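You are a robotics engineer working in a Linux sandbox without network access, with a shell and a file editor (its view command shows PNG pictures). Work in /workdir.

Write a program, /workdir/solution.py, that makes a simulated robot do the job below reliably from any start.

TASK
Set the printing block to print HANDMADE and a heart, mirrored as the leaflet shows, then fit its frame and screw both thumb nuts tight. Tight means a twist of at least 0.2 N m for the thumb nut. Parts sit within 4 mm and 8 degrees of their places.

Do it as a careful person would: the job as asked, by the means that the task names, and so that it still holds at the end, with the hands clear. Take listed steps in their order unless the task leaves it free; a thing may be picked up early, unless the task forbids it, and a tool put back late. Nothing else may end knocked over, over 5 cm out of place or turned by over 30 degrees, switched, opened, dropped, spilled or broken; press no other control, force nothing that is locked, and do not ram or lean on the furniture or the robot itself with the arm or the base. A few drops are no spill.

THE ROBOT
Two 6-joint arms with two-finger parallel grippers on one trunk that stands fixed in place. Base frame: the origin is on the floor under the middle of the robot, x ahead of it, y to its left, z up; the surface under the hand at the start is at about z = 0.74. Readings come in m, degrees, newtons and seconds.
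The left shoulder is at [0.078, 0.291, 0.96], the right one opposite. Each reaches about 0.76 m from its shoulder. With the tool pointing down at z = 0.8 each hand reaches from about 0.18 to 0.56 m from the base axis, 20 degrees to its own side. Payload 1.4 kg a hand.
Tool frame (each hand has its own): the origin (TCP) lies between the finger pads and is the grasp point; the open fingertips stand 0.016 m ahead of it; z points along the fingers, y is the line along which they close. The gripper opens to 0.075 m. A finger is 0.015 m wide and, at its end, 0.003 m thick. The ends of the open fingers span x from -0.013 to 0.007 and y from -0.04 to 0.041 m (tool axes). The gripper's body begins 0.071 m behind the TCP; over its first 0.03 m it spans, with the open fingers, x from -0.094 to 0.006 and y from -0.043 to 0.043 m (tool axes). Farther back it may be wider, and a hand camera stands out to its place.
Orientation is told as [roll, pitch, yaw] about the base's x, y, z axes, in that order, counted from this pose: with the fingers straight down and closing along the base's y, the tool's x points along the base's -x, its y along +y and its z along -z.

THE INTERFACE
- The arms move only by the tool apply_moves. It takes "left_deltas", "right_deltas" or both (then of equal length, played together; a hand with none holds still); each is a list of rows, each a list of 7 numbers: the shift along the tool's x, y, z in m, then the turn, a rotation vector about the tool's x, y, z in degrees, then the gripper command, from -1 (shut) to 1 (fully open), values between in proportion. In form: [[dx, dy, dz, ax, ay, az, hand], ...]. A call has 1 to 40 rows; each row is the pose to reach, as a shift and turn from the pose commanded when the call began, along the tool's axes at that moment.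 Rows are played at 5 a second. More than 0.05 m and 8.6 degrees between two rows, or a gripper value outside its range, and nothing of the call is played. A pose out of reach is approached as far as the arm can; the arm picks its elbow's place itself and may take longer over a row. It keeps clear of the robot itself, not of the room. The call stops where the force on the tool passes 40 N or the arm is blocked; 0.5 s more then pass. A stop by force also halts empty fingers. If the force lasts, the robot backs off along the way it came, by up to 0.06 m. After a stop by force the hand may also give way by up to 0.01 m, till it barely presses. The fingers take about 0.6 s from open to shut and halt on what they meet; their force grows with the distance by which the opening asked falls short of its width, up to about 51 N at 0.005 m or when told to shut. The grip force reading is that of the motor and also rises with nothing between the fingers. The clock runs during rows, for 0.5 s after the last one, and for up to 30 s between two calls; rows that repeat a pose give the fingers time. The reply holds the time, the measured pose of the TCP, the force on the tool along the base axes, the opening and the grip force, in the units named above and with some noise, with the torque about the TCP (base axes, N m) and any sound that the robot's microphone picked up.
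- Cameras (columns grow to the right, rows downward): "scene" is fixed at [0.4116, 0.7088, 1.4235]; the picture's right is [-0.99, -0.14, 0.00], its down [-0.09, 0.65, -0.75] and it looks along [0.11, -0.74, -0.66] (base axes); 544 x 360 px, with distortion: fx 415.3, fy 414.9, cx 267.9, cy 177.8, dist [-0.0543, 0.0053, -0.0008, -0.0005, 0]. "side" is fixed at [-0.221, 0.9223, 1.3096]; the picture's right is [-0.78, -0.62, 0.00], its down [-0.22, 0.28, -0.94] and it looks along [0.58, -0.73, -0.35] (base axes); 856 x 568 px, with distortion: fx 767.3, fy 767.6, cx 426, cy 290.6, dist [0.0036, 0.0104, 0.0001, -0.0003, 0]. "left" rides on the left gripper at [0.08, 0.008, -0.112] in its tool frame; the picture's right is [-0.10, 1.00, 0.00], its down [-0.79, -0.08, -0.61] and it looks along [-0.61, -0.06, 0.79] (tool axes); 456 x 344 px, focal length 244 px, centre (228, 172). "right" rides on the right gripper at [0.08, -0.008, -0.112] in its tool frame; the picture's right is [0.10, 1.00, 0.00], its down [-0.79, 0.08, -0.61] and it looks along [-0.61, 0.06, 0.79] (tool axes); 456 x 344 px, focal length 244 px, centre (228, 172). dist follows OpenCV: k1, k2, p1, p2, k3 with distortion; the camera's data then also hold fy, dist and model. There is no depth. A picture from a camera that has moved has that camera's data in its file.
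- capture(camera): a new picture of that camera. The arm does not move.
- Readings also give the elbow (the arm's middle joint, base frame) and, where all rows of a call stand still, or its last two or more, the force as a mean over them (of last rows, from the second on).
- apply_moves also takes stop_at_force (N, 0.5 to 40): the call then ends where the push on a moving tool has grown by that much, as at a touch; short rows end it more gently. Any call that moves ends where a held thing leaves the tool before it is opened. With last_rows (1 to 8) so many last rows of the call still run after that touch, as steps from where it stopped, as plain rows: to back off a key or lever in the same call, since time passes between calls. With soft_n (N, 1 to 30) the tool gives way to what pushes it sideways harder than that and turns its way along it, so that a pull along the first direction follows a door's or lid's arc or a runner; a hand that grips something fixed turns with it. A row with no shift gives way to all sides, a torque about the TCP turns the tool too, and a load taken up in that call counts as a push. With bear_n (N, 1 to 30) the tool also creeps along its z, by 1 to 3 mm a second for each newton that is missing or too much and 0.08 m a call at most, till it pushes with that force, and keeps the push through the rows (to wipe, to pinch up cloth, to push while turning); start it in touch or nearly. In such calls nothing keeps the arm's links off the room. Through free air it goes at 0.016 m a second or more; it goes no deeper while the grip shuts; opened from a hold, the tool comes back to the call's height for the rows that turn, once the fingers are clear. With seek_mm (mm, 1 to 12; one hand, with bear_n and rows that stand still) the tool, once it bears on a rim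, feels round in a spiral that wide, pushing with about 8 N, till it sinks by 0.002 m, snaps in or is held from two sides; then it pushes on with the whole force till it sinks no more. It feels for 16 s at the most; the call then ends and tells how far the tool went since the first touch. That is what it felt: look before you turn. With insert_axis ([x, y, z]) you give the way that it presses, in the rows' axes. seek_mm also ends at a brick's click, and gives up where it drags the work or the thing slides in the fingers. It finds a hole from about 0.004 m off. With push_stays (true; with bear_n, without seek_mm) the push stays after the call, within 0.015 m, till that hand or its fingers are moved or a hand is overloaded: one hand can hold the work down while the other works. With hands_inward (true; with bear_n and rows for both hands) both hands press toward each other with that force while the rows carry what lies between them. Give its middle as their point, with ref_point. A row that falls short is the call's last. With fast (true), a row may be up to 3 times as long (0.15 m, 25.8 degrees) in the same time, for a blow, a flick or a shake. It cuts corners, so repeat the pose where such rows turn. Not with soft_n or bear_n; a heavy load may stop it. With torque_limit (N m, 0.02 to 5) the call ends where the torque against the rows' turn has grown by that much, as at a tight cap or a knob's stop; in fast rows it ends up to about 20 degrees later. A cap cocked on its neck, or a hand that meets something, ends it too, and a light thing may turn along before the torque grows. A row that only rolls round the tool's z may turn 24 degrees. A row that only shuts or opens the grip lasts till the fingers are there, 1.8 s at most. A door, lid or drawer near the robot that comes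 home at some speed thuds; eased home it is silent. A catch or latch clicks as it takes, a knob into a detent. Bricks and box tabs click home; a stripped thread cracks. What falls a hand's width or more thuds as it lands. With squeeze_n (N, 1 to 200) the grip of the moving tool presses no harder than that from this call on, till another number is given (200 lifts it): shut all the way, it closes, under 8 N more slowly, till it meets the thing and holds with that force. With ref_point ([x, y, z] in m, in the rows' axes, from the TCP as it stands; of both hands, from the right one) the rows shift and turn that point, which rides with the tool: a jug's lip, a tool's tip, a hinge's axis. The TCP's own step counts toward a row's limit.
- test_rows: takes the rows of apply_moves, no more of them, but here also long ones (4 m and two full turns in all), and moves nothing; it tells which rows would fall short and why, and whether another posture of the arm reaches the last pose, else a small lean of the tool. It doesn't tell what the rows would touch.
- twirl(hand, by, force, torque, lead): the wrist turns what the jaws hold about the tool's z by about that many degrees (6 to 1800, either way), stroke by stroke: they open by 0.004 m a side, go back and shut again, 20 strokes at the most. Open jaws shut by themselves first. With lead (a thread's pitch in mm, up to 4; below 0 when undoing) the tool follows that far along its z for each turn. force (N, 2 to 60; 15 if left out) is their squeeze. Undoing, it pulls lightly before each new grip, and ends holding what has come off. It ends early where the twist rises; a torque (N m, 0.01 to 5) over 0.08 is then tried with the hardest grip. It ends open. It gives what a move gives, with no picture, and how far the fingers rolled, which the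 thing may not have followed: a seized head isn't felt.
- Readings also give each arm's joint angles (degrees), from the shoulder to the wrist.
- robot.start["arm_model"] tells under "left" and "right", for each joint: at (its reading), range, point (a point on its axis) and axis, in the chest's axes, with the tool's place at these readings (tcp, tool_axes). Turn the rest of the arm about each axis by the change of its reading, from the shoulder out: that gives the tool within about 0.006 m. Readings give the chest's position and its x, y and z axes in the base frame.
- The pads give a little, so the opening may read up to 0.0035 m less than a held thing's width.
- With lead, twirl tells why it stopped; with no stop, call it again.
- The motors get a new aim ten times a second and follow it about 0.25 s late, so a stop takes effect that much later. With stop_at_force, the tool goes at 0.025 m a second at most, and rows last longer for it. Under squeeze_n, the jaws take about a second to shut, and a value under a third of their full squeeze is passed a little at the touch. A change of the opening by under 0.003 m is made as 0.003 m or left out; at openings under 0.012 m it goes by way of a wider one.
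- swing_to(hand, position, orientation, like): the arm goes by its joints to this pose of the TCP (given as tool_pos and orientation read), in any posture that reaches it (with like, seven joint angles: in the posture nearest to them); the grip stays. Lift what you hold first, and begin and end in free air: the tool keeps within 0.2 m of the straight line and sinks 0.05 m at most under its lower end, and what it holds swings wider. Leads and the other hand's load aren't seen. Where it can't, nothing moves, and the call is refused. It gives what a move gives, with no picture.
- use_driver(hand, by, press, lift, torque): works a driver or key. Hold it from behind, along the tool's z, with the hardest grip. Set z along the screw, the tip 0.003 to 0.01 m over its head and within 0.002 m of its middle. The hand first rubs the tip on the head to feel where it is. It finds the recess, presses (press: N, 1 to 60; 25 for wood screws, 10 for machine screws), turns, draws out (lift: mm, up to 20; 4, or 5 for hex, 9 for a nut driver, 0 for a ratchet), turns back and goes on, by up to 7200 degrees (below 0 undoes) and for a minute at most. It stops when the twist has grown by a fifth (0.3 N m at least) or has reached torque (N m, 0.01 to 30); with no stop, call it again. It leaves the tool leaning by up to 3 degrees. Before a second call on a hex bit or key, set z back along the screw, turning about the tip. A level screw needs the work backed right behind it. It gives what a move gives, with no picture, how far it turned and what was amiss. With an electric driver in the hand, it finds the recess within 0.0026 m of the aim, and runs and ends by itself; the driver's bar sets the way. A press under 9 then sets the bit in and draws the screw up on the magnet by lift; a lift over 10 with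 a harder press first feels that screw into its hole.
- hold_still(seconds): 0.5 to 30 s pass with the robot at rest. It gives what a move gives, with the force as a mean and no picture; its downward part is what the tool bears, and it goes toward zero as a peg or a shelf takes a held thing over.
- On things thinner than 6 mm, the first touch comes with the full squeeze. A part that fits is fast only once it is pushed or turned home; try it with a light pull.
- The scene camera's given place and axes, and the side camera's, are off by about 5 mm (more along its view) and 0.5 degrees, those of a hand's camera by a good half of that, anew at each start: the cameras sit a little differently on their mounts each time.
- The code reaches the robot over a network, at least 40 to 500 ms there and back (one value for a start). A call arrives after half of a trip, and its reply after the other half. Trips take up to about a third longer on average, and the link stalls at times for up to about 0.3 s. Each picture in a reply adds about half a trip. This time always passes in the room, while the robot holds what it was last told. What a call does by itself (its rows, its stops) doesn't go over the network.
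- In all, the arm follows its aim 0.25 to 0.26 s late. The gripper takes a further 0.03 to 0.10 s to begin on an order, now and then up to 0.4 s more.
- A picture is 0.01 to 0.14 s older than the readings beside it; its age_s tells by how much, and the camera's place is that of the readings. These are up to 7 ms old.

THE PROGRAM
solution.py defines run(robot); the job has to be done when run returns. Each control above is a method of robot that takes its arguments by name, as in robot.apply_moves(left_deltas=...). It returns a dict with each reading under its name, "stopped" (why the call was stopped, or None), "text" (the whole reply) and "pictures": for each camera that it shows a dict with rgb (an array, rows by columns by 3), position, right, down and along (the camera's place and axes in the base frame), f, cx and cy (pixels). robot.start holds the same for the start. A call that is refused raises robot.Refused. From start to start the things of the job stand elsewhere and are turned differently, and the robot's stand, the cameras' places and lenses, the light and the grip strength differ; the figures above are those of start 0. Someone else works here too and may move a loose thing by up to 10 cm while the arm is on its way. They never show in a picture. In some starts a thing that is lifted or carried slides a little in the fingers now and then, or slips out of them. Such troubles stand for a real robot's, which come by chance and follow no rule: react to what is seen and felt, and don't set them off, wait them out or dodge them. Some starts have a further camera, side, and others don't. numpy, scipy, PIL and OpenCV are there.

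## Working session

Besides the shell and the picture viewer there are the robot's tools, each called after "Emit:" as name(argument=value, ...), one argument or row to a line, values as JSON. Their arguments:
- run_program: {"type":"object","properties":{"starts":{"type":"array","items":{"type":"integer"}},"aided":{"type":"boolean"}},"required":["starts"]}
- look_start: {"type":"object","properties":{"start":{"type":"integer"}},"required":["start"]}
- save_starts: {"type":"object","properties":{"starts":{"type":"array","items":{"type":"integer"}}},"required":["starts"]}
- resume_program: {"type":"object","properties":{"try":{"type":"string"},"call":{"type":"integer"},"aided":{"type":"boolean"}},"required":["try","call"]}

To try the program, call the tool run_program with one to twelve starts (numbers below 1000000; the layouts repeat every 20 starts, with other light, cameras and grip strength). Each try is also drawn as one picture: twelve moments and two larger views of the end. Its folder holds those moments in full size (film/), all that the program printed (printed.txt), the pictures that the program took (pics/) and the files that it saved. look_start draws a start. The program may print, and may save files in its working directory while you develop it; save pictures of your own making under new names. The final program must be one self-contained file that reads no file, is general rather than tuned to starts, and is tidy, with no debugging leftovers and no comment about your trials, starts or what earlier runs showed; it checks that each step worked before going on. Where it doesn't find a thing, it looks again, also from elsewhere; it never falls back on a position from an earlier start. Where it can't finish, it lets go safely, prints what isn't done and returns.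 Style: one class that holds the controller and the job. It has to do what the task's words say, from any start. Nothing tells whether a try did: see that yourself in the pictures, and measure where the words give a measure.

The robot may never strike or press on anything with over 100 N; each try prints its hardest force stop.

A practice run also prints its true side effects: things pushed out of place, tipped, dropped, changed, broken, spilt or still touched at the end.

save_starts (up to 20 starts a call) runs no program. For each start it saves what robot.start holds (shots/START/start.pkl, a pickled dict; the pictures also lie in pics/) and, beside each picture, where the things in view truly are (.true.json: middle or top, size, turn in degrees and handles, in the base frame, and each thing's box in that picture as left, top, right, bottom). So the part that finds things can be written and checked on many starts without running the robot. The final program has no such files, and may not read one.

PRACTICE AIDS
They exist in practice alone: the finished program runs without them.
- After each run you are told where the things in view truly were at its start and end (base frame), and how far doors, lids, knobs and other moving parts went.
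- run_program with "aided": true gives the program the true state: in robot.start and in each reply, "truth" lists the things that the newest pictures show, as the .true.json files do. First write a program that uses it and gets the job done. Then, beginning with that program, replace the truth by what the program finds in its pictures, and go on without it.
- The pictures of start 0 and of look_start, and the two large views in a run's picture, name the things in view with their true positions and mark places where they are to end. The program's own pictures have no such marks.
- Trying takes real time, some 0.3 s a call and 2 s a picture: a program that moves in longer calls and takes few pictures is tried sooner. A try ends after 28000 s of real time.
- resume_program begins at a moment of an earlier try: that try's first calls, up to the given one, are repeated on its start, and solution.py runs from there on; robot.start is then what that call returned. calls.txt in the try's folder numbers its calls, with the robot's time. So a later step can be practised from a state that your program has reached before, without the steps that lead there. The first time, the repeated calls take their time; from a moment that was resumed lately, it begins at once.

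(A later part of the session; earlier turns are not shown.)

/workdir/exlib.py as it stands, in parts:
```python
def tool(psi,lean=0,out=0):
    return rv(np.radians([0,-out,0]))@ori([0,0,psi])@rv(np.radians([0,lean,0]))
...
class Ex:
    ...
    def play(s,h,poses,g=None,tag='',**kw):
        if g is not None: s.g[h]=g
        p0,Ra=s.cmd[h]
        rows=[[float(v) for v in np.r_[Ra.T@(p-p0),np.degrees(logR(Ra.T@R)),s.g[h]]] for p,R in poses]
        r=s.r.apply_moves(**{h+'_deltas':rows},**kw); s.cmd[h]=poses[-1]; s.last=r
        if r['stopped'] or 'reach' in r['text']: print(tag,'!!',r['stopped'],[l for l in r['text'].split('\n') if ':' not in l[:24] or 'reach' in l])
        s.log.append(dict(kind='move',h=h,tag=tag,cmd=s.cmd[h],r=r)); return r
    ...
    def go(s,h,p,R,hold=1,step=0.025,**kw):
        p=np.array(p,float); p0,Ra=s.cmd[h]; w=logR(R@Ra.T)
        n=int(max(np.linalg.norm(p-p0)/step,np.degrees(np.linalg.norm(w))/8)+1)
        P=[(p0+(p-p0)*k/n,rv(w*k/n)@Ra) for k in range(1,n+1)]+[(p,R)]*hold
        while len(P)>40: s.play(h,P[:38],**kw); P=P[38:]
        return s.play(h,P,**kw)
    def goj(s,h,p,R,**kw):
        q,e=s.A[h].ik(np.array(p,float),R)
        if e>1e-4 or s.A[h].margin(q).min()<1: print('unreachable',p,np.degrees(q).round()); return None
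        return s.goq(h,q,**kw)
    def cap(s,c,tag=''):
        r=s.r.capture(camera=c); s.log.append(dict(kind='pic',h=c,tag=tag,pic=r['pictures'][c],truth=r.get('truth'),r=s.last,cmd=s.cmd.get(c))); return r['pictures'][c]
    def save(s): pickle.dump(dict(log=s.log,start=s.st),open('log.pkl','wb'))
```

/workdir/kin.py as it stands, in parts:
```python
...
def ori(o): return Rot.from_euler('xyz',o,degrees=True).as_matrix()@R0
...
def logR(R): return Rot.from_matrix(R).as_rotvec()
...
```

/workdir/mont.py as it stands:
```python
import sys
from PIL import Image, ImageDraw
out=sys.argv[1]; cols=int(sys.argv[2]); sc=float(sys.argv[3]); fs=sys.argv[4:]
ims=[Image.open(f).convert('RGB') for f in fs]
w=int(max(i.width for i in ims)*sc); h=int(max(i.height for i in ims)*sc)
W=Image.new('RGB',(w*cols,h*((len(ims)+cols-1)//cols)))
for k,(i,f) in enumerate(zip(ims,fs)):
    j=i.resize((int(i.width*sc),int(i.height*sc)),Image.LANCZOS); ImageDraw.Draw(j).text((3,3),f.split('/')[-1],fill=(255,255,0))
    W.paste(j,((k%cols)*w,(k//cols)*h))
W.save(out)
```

View /workdir/tmp/a.png

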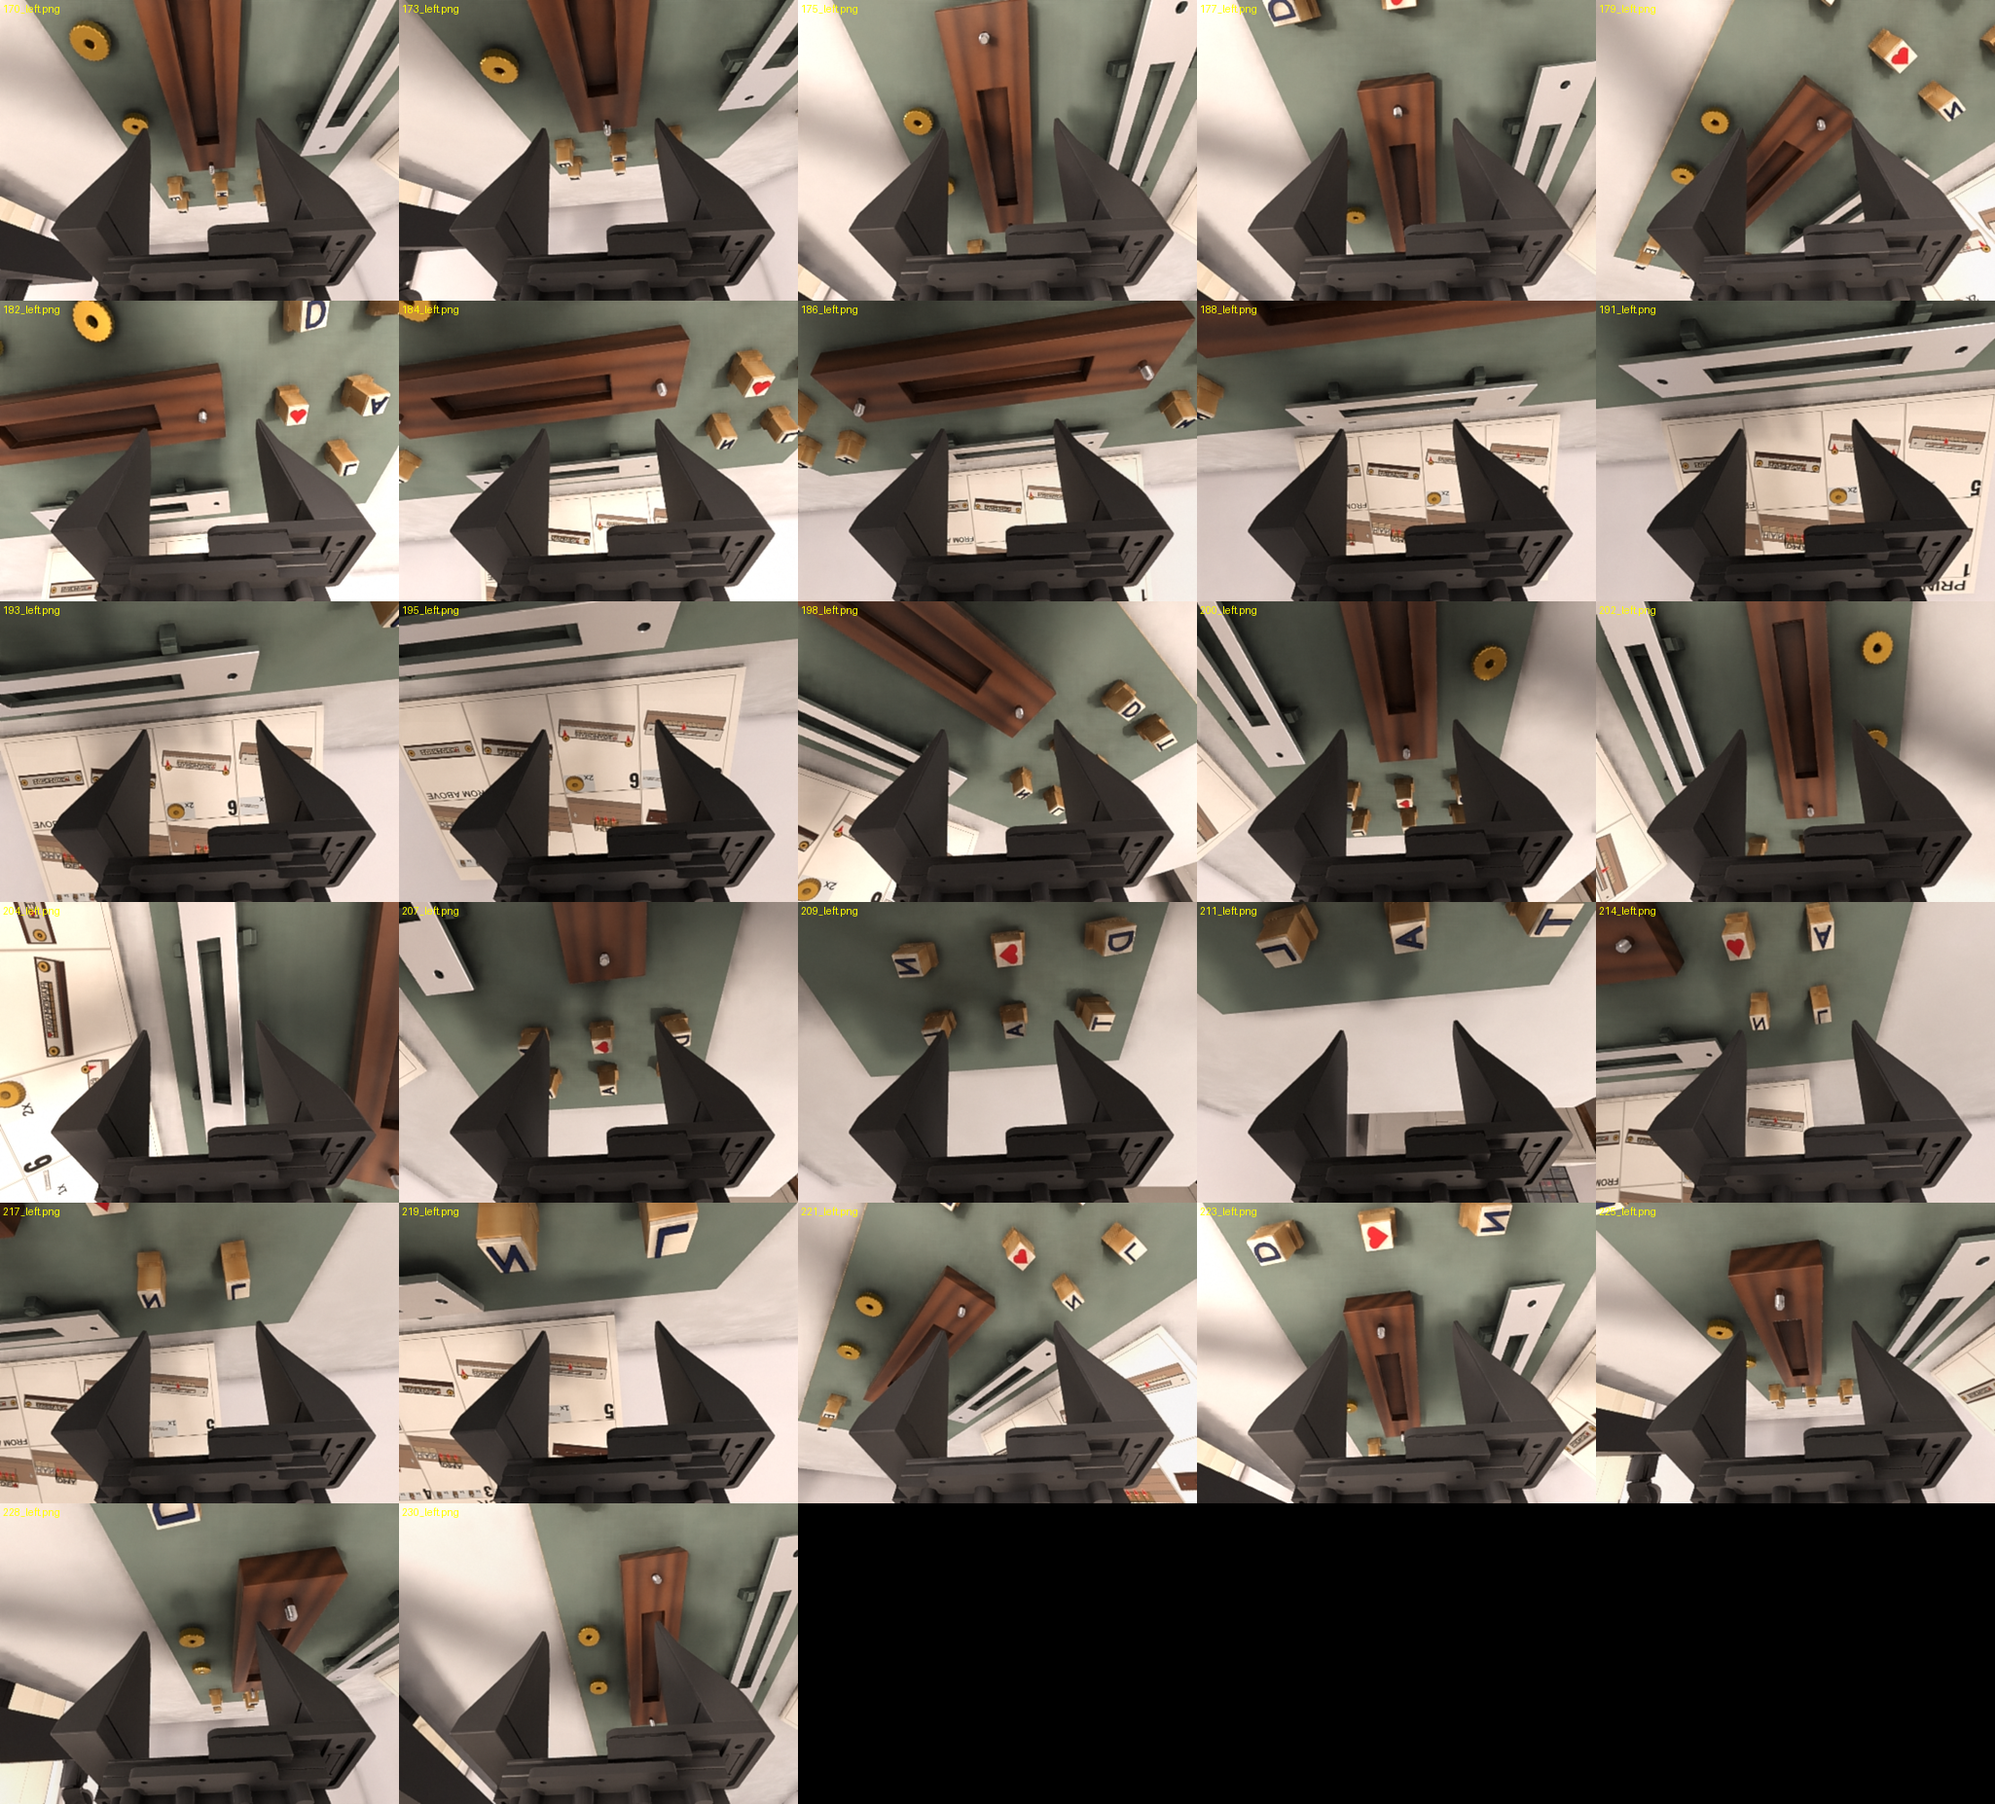

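View /workdir/tmp/b.png

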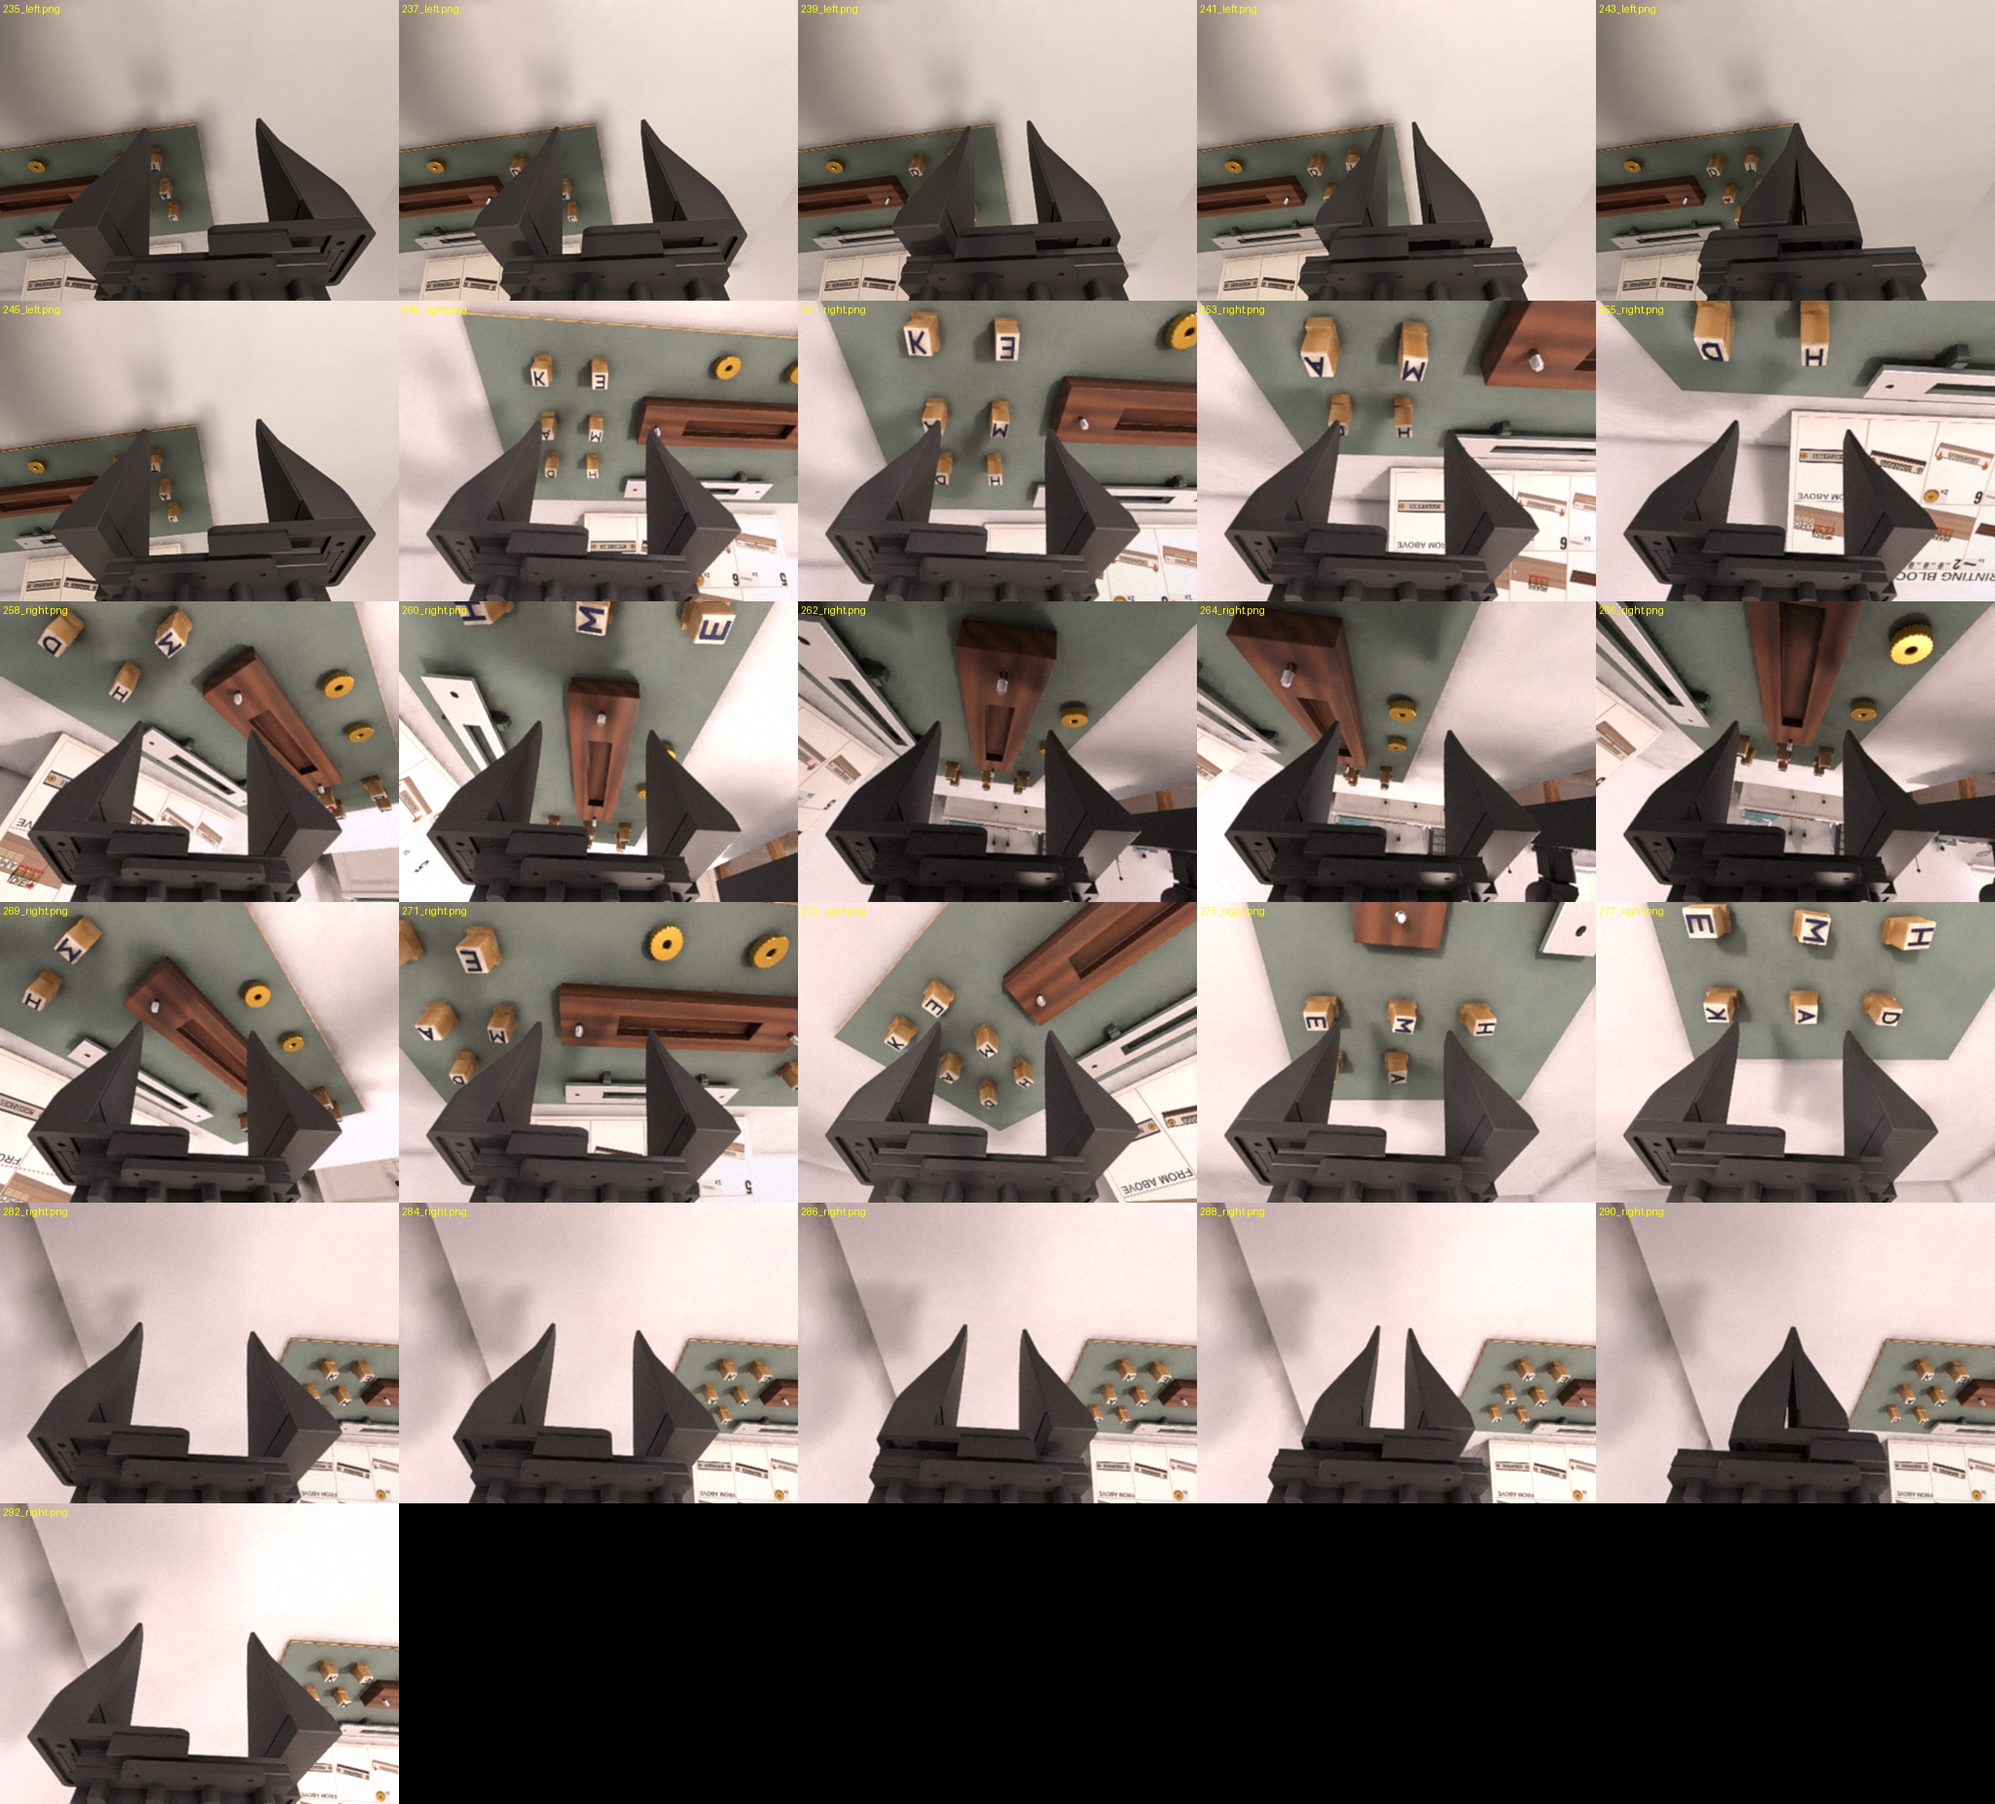

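```bash
cd /workdir; cat > crop.py <<'E'
import sys
from PIL import Image
out=sys.argv[1]; cols=int(sys.argv[2]); S=int(sys.argv[3]); items=sys.argv[4:]
W=Image.new('RGB',(S*cols,S*((len(items)+cols-1)//cols)))
for k,it in enumerate(items):
    f,x,y,r=it.split(':')[:4]; x,y,r=int(x),int(y),int(r)
    j=Image.open(f).convert('RGB').crop((x-r,y-r,x+r,y+r)).resize((S,S),Image.BICUBIC)
    if len(it.split(':'))>4: j=j.rotate(float(it.split(':')[4]))
    W.paste(j,((k%cols)*S,(k//cols)*S))
W.save(out)
E
P=runs/004_start8/pics; Q=runs/004_start0/pics; python3 crop.py tmp/a.png 4 450 $P/219_left.png:125:45:50 $P/219_left.png:312:40:50 $P/211_left.png:100:40:45 $P/223_left.png:90:45:45 $P/182_left.png:415:110:40 $P/184_left.png:400:85:40 $P/253_right.png:140:55:42 $P/255_right.png:135:40:42 $P/204_left.png:60:125:70:-90 $P/195_left.png:45:170:45:180 $P/186_left.png:400:80:40 $P/266_right.png:360:50:40
```

```text
(no output)
```

View /workdir/tmp/a.png

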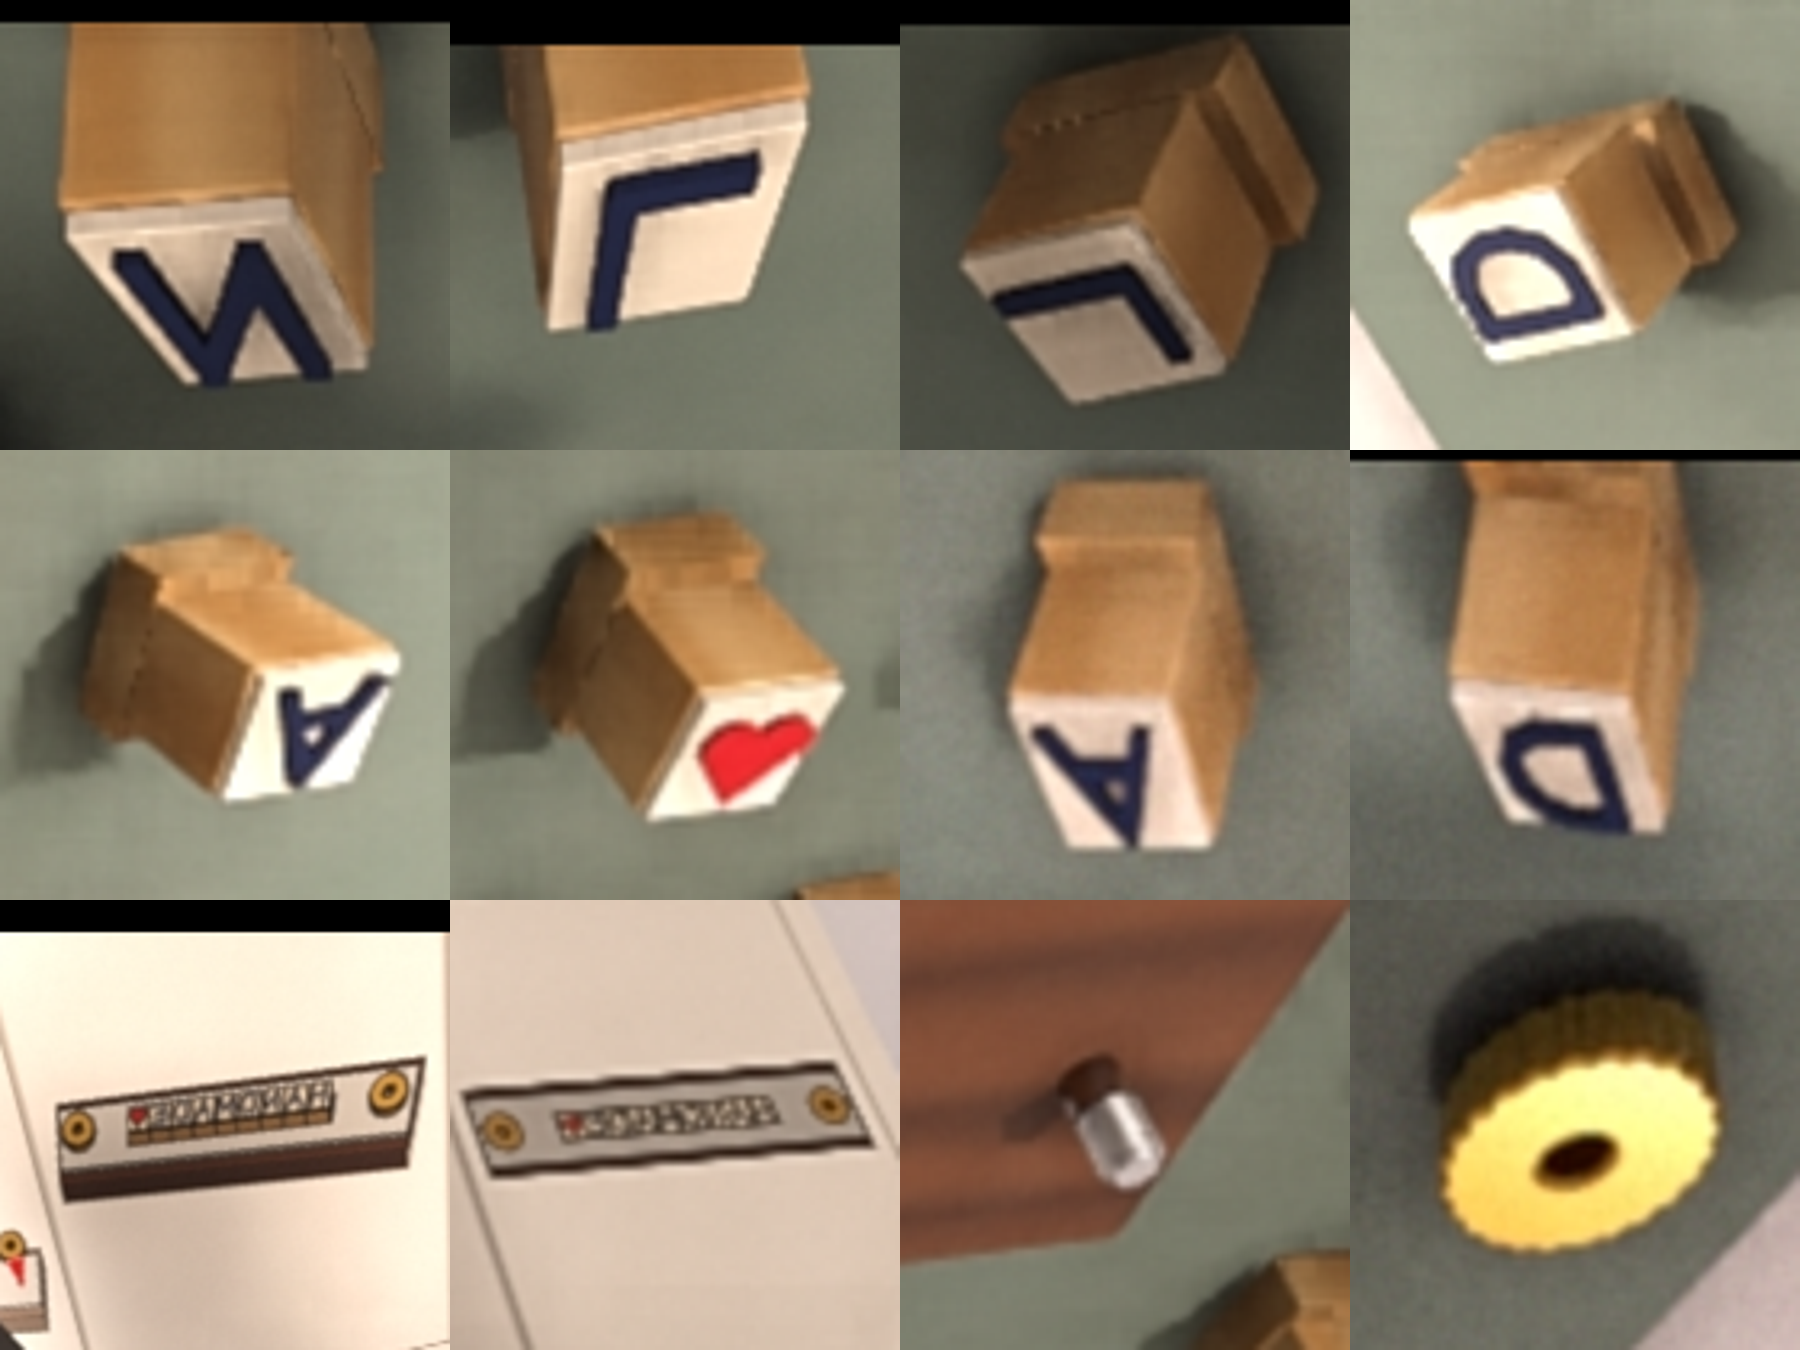

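```bash
cd /workdir
python3 - <<'E'
import pickle,numpy as np
np.set_printoptions(precision=4,suppress=True,linewidth=200)
from kin import *
for run in ('004_start0','004_start8'):
    D=pickle.load(open(f'runs/{run}/log.pkl','rb'))
    st=D['start']
    for h in('left','right'):
        P=st['pictures'][h]; Rc=np.c_[P['right'],P['down'],P['along']]; R=ori(st[h+'_orientation'])
        print(h,R.T@(P['position']-st[h+'_tool_pos']),(R.T@Rc).T.ravel())
    for e in D['log']:
        if e['kind']=='pic' and e['tag']=='grip':
            h=e['h']; r=e['r']; P=e['pic']; Rc=np.c_[P['right'],P['down'],P['along']]; R=ori(r[h+'_orientation'])
            print(h,r[h+'_opening'],r[h+'_grip_force'],R.T@(P['position']-r[h+'_tool_pos']),P['age_s'])
E
P=runs/004_start8/pics; python3 - <<'E'
from PIL import Image, ImageDraw
import numpy as np
W=Image.new('RGB',(1824,2*940))
for k,f in enumerate(['245_left','292_right']):
    im=np.array(Image.open(f'/workdir/runs/004_start8/pics/{f}.png').convert('RGB')).astype(float)
    im=(255*np.clip(im/160,0,1)**0.8).astype(np.uint8)
    j=Image.fromarray(im[110:344]).resize((1824,936),Image.BICUBIC); d=ImageDraw.Draw(j)
    for x in range(0,456,20): d.line([(x*4+2,0),(x*4+2,8)],fill='red'); d.text((x*4,10),str(x),fill='red')
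    for y in range(120,344,20): d.line([(0,(y-110)*4+2),(8,(y-110)*4+2)],fill='red'); d.text((10,(y-110)*4),str(y),fill='red')
    W.paste(j,(0,940*k))
W.save('/workdir/tmp/a.png')
E
```

```text
left [ 0.0809  0.0073 -0.1108] [-0.0981  0.9952  0.0007 -0.7866 -0.0771 -0.6127 -0.6096 -0.0607  0.7904]
right [ 0.0806 -0.0079 -0.1116] [ 0.0959  0.9954  0.0007 -0.787   0.0763 -0.6122 -0.6094  0.0582  0.7907]
left 0.0749 0.1 [ 0.0809  0.0073 -0.111 ] 0.08
left 0.056 0.1 [ 0.0806  0.0077 -0.1107] 0.073
left 0.0381 0.0 [ 0.0806  0.0077 -0.1107] 0.092
left 0.0189 0.0 [ 0.0806  0.0077 -0.1107] 0.089
left 0.0 39.9 [ 0.0807  0.0077 -0.1107] 0.101
left 0.0745 0.0 [ 0.0806  0.0078 -0.1108] 0.083
right 0.0749 0.1 [ 0.0806 -0.0076 -0.1118] 0.101
right 0.056 0.0 [ 0.0805 -0.0078 -0.1115] 0.103
right 0.0381 0.1 [ 0.0805 -0.0078 -0.1116] 0.087
right 0.0189 0.1 [ 0.0806 -0.0077 -0.1115] 0.093
right 0.0 39.2 [ 0.0805 -0.0078 -0.1116] 0.096
right 0.0745 0.1 [ 0.0805 -0.0077 -0.1115] 0.082
left [ 0.0801  0.0088 -0.1105] [-0.0971  0.9953 -0.0004 -0.7871 -0.0771 -0.6121 -0.6092 -0.0591  0.7909]
right [ 0.0798 -0.0073 -0.1117] [ 0.0974  0.9952 -0.0001 -0.7875  0.077  -0.6115 -0.6085  0.0597  0.7913]
left 0.0749 0.0 [ 0.08    0.009  -0.1108] 0.022
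left 0.0559 0.2 [ 0.0801  0.009  -0.1105] 0.025
left 0.0379 0.0 [ 0.0801  0.0088 -0.1106] 0.031
left 0.019 0.0 [ 0.0801  0.009  -0.1106] 0.048
left 0.0 39.4 [ 0.0801  0.009  -0.1106] 0.041
left 0.0749 0.2 [ 0.0802  0.0089 -0.1106] 0.023
right 0.0749 0.0 [ 0.0799 -0.0073 -0.1114] 0.027
right 0.0559 0.1 [ 0.08   -0.0073 -0.1113] 0.044
right 0.0379 0.0 [ 0.0799 -0.0074 -0.1114] 0.05
right 0.019 0.1 [ 0.0799 -0.0074 -0.1115] 0.032
right 0.0 39.4 [ 0.0801 -0.0072 -0.1113] 0.028
right 0.0749 0.1 [ 0.08   -0.0071 -0.1113] 0.034
```

View /workdir/tmp/a.png

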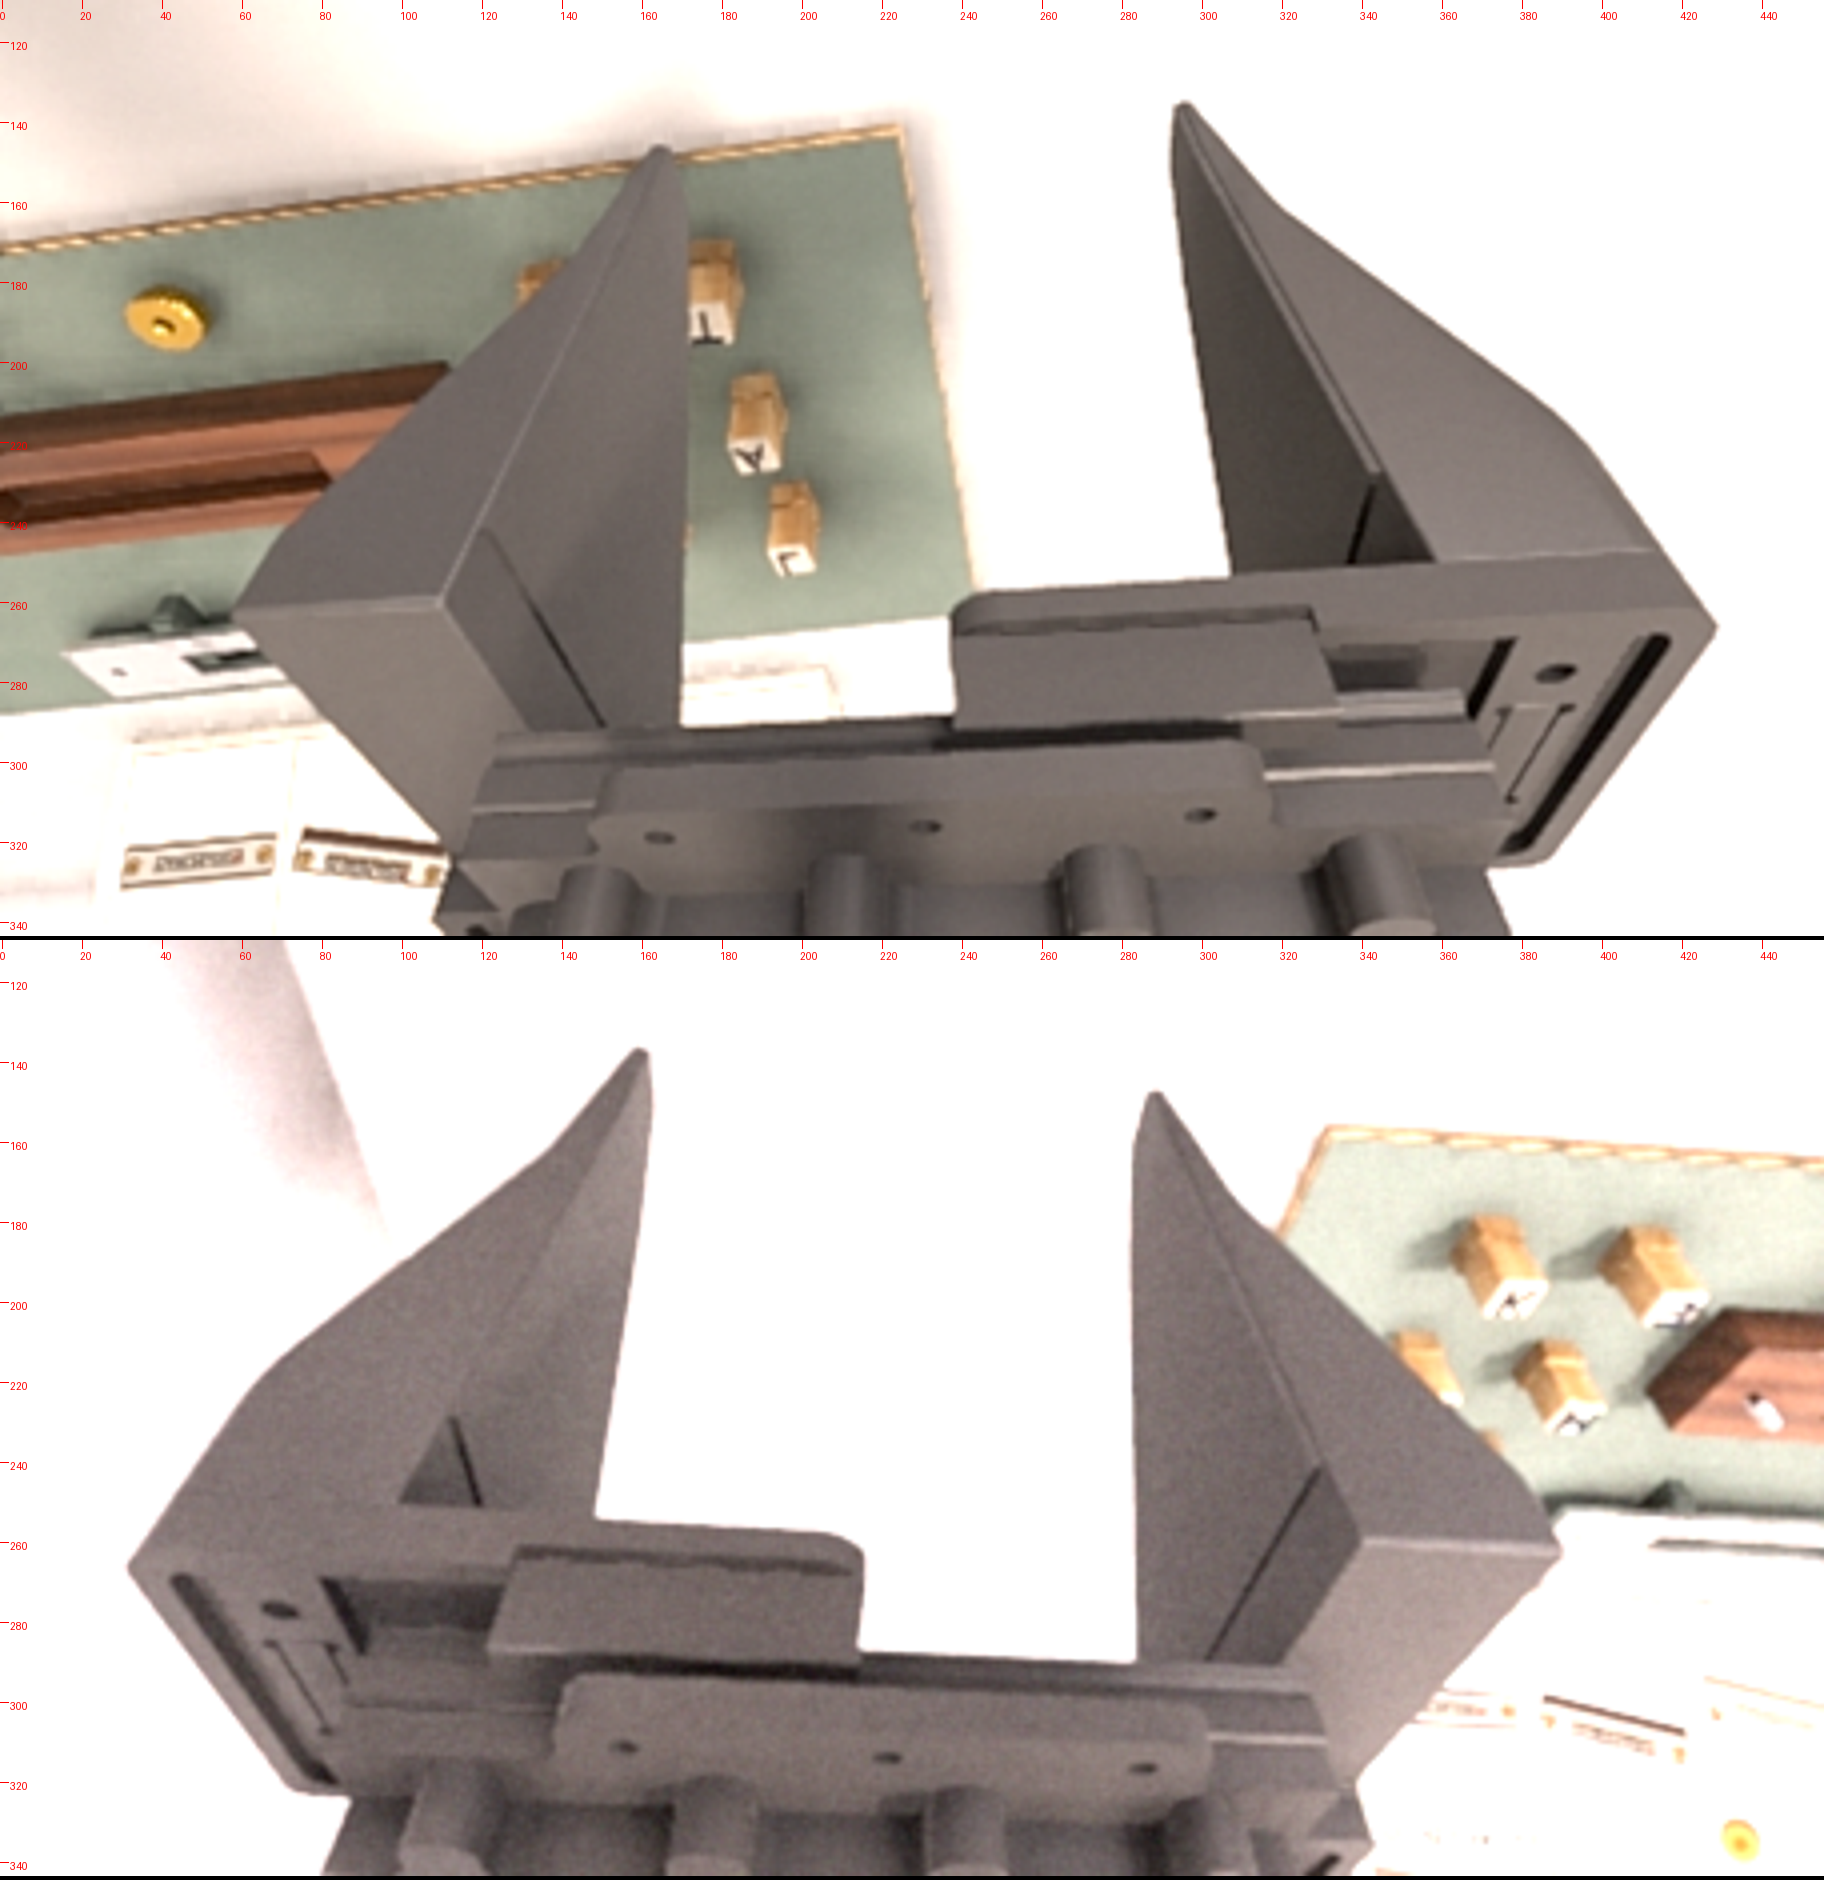

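```bash
cd /workdir; cat > ex3.py <<'E'
def run(robot):
    np.set_printoptions(precision=2,suppress=True,linewidth=200)
    x=Ex(robot); T={t['name']:t for t in robot.start['truth']}; H=np.array(T['type holder']['centre']); H[2]=0
    h='left'
    def rep(r,n=''):
        print(n,r['clock'],(np.array(r[h+'_tool_pos'])-x.cmd[h][0])*1000,np.degrees(logR(ori(r[h+'_orientation'])@x.cmd[h][1].T)),r[h+'_contact_force'],r.get(h+'_mean force'),r[h+'_opening'],r[h+'_grip_force'],r['stopped'])
    x.goj(h,H+[-0.08,0.1,0.87],tool(0))
    x.goj(h,H+[0,0.05,0.825],tool(-90,-10))
    for i in range(12): rep(x.play(h,[x.cmd[h]]),'still')
    for i in range(6): rep(robot.hold_still(seconds=2),'hold')
    p=x.cmd[h][0].copy(); R=x.cmd[h][1]
    for i in range(12):
        x.go(h,p+[0,0,0.02],R); rep(x.go(h,p,R,step=0.005,hold=1),'down')
    x.cap(h)
    # touch the holder top with shut fingers
    x.go(h,H+[0.021,0.05,0.81],R,g=-1,hold=3); x.cap(h)
    for z in np.arange(0.798,0.768,-0.003):
        rep(x.go(h,H+[0.021,0.05,z],R,hold=3),f'z {z:.3f}')
    x.cap(h)
    x.go(h,H+[0.021,0.05,0.82],R); 
    x.go(h,H+[0,0.05,0.81],R,hold=2); x.cap(h)
    x.go(h,H+[0,0.05,0.782],R,hold=2,step=0.005); x.cap(h)
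    for dx in np.arange(0.003,0.04,0.003):
        rep(x.go(h,H+[-dx,0.05,0.782],R,hold=3),f'dx {dx:.3f}')
    x.cap(h)
    x.go(h,H+[-0.005,0.05,0.782],R,hold=2,step=0.005); 
    x.go(h,H+[0,0.05,0.83],R,hold=2); x.cap(h)
    r=x.go(h,H+[0.021,0.05,0.76],R,hold=0,step=0.004,stop_at_force=6); rep(r,'stop'); print(r['text'])
    for i in range(3): rep(x.play(h,[x.cmd[h]]*2),'still')
    x.save()
E
cat kin.py exlib.py ex3.py > solution.py
```

```text
(no output)
```

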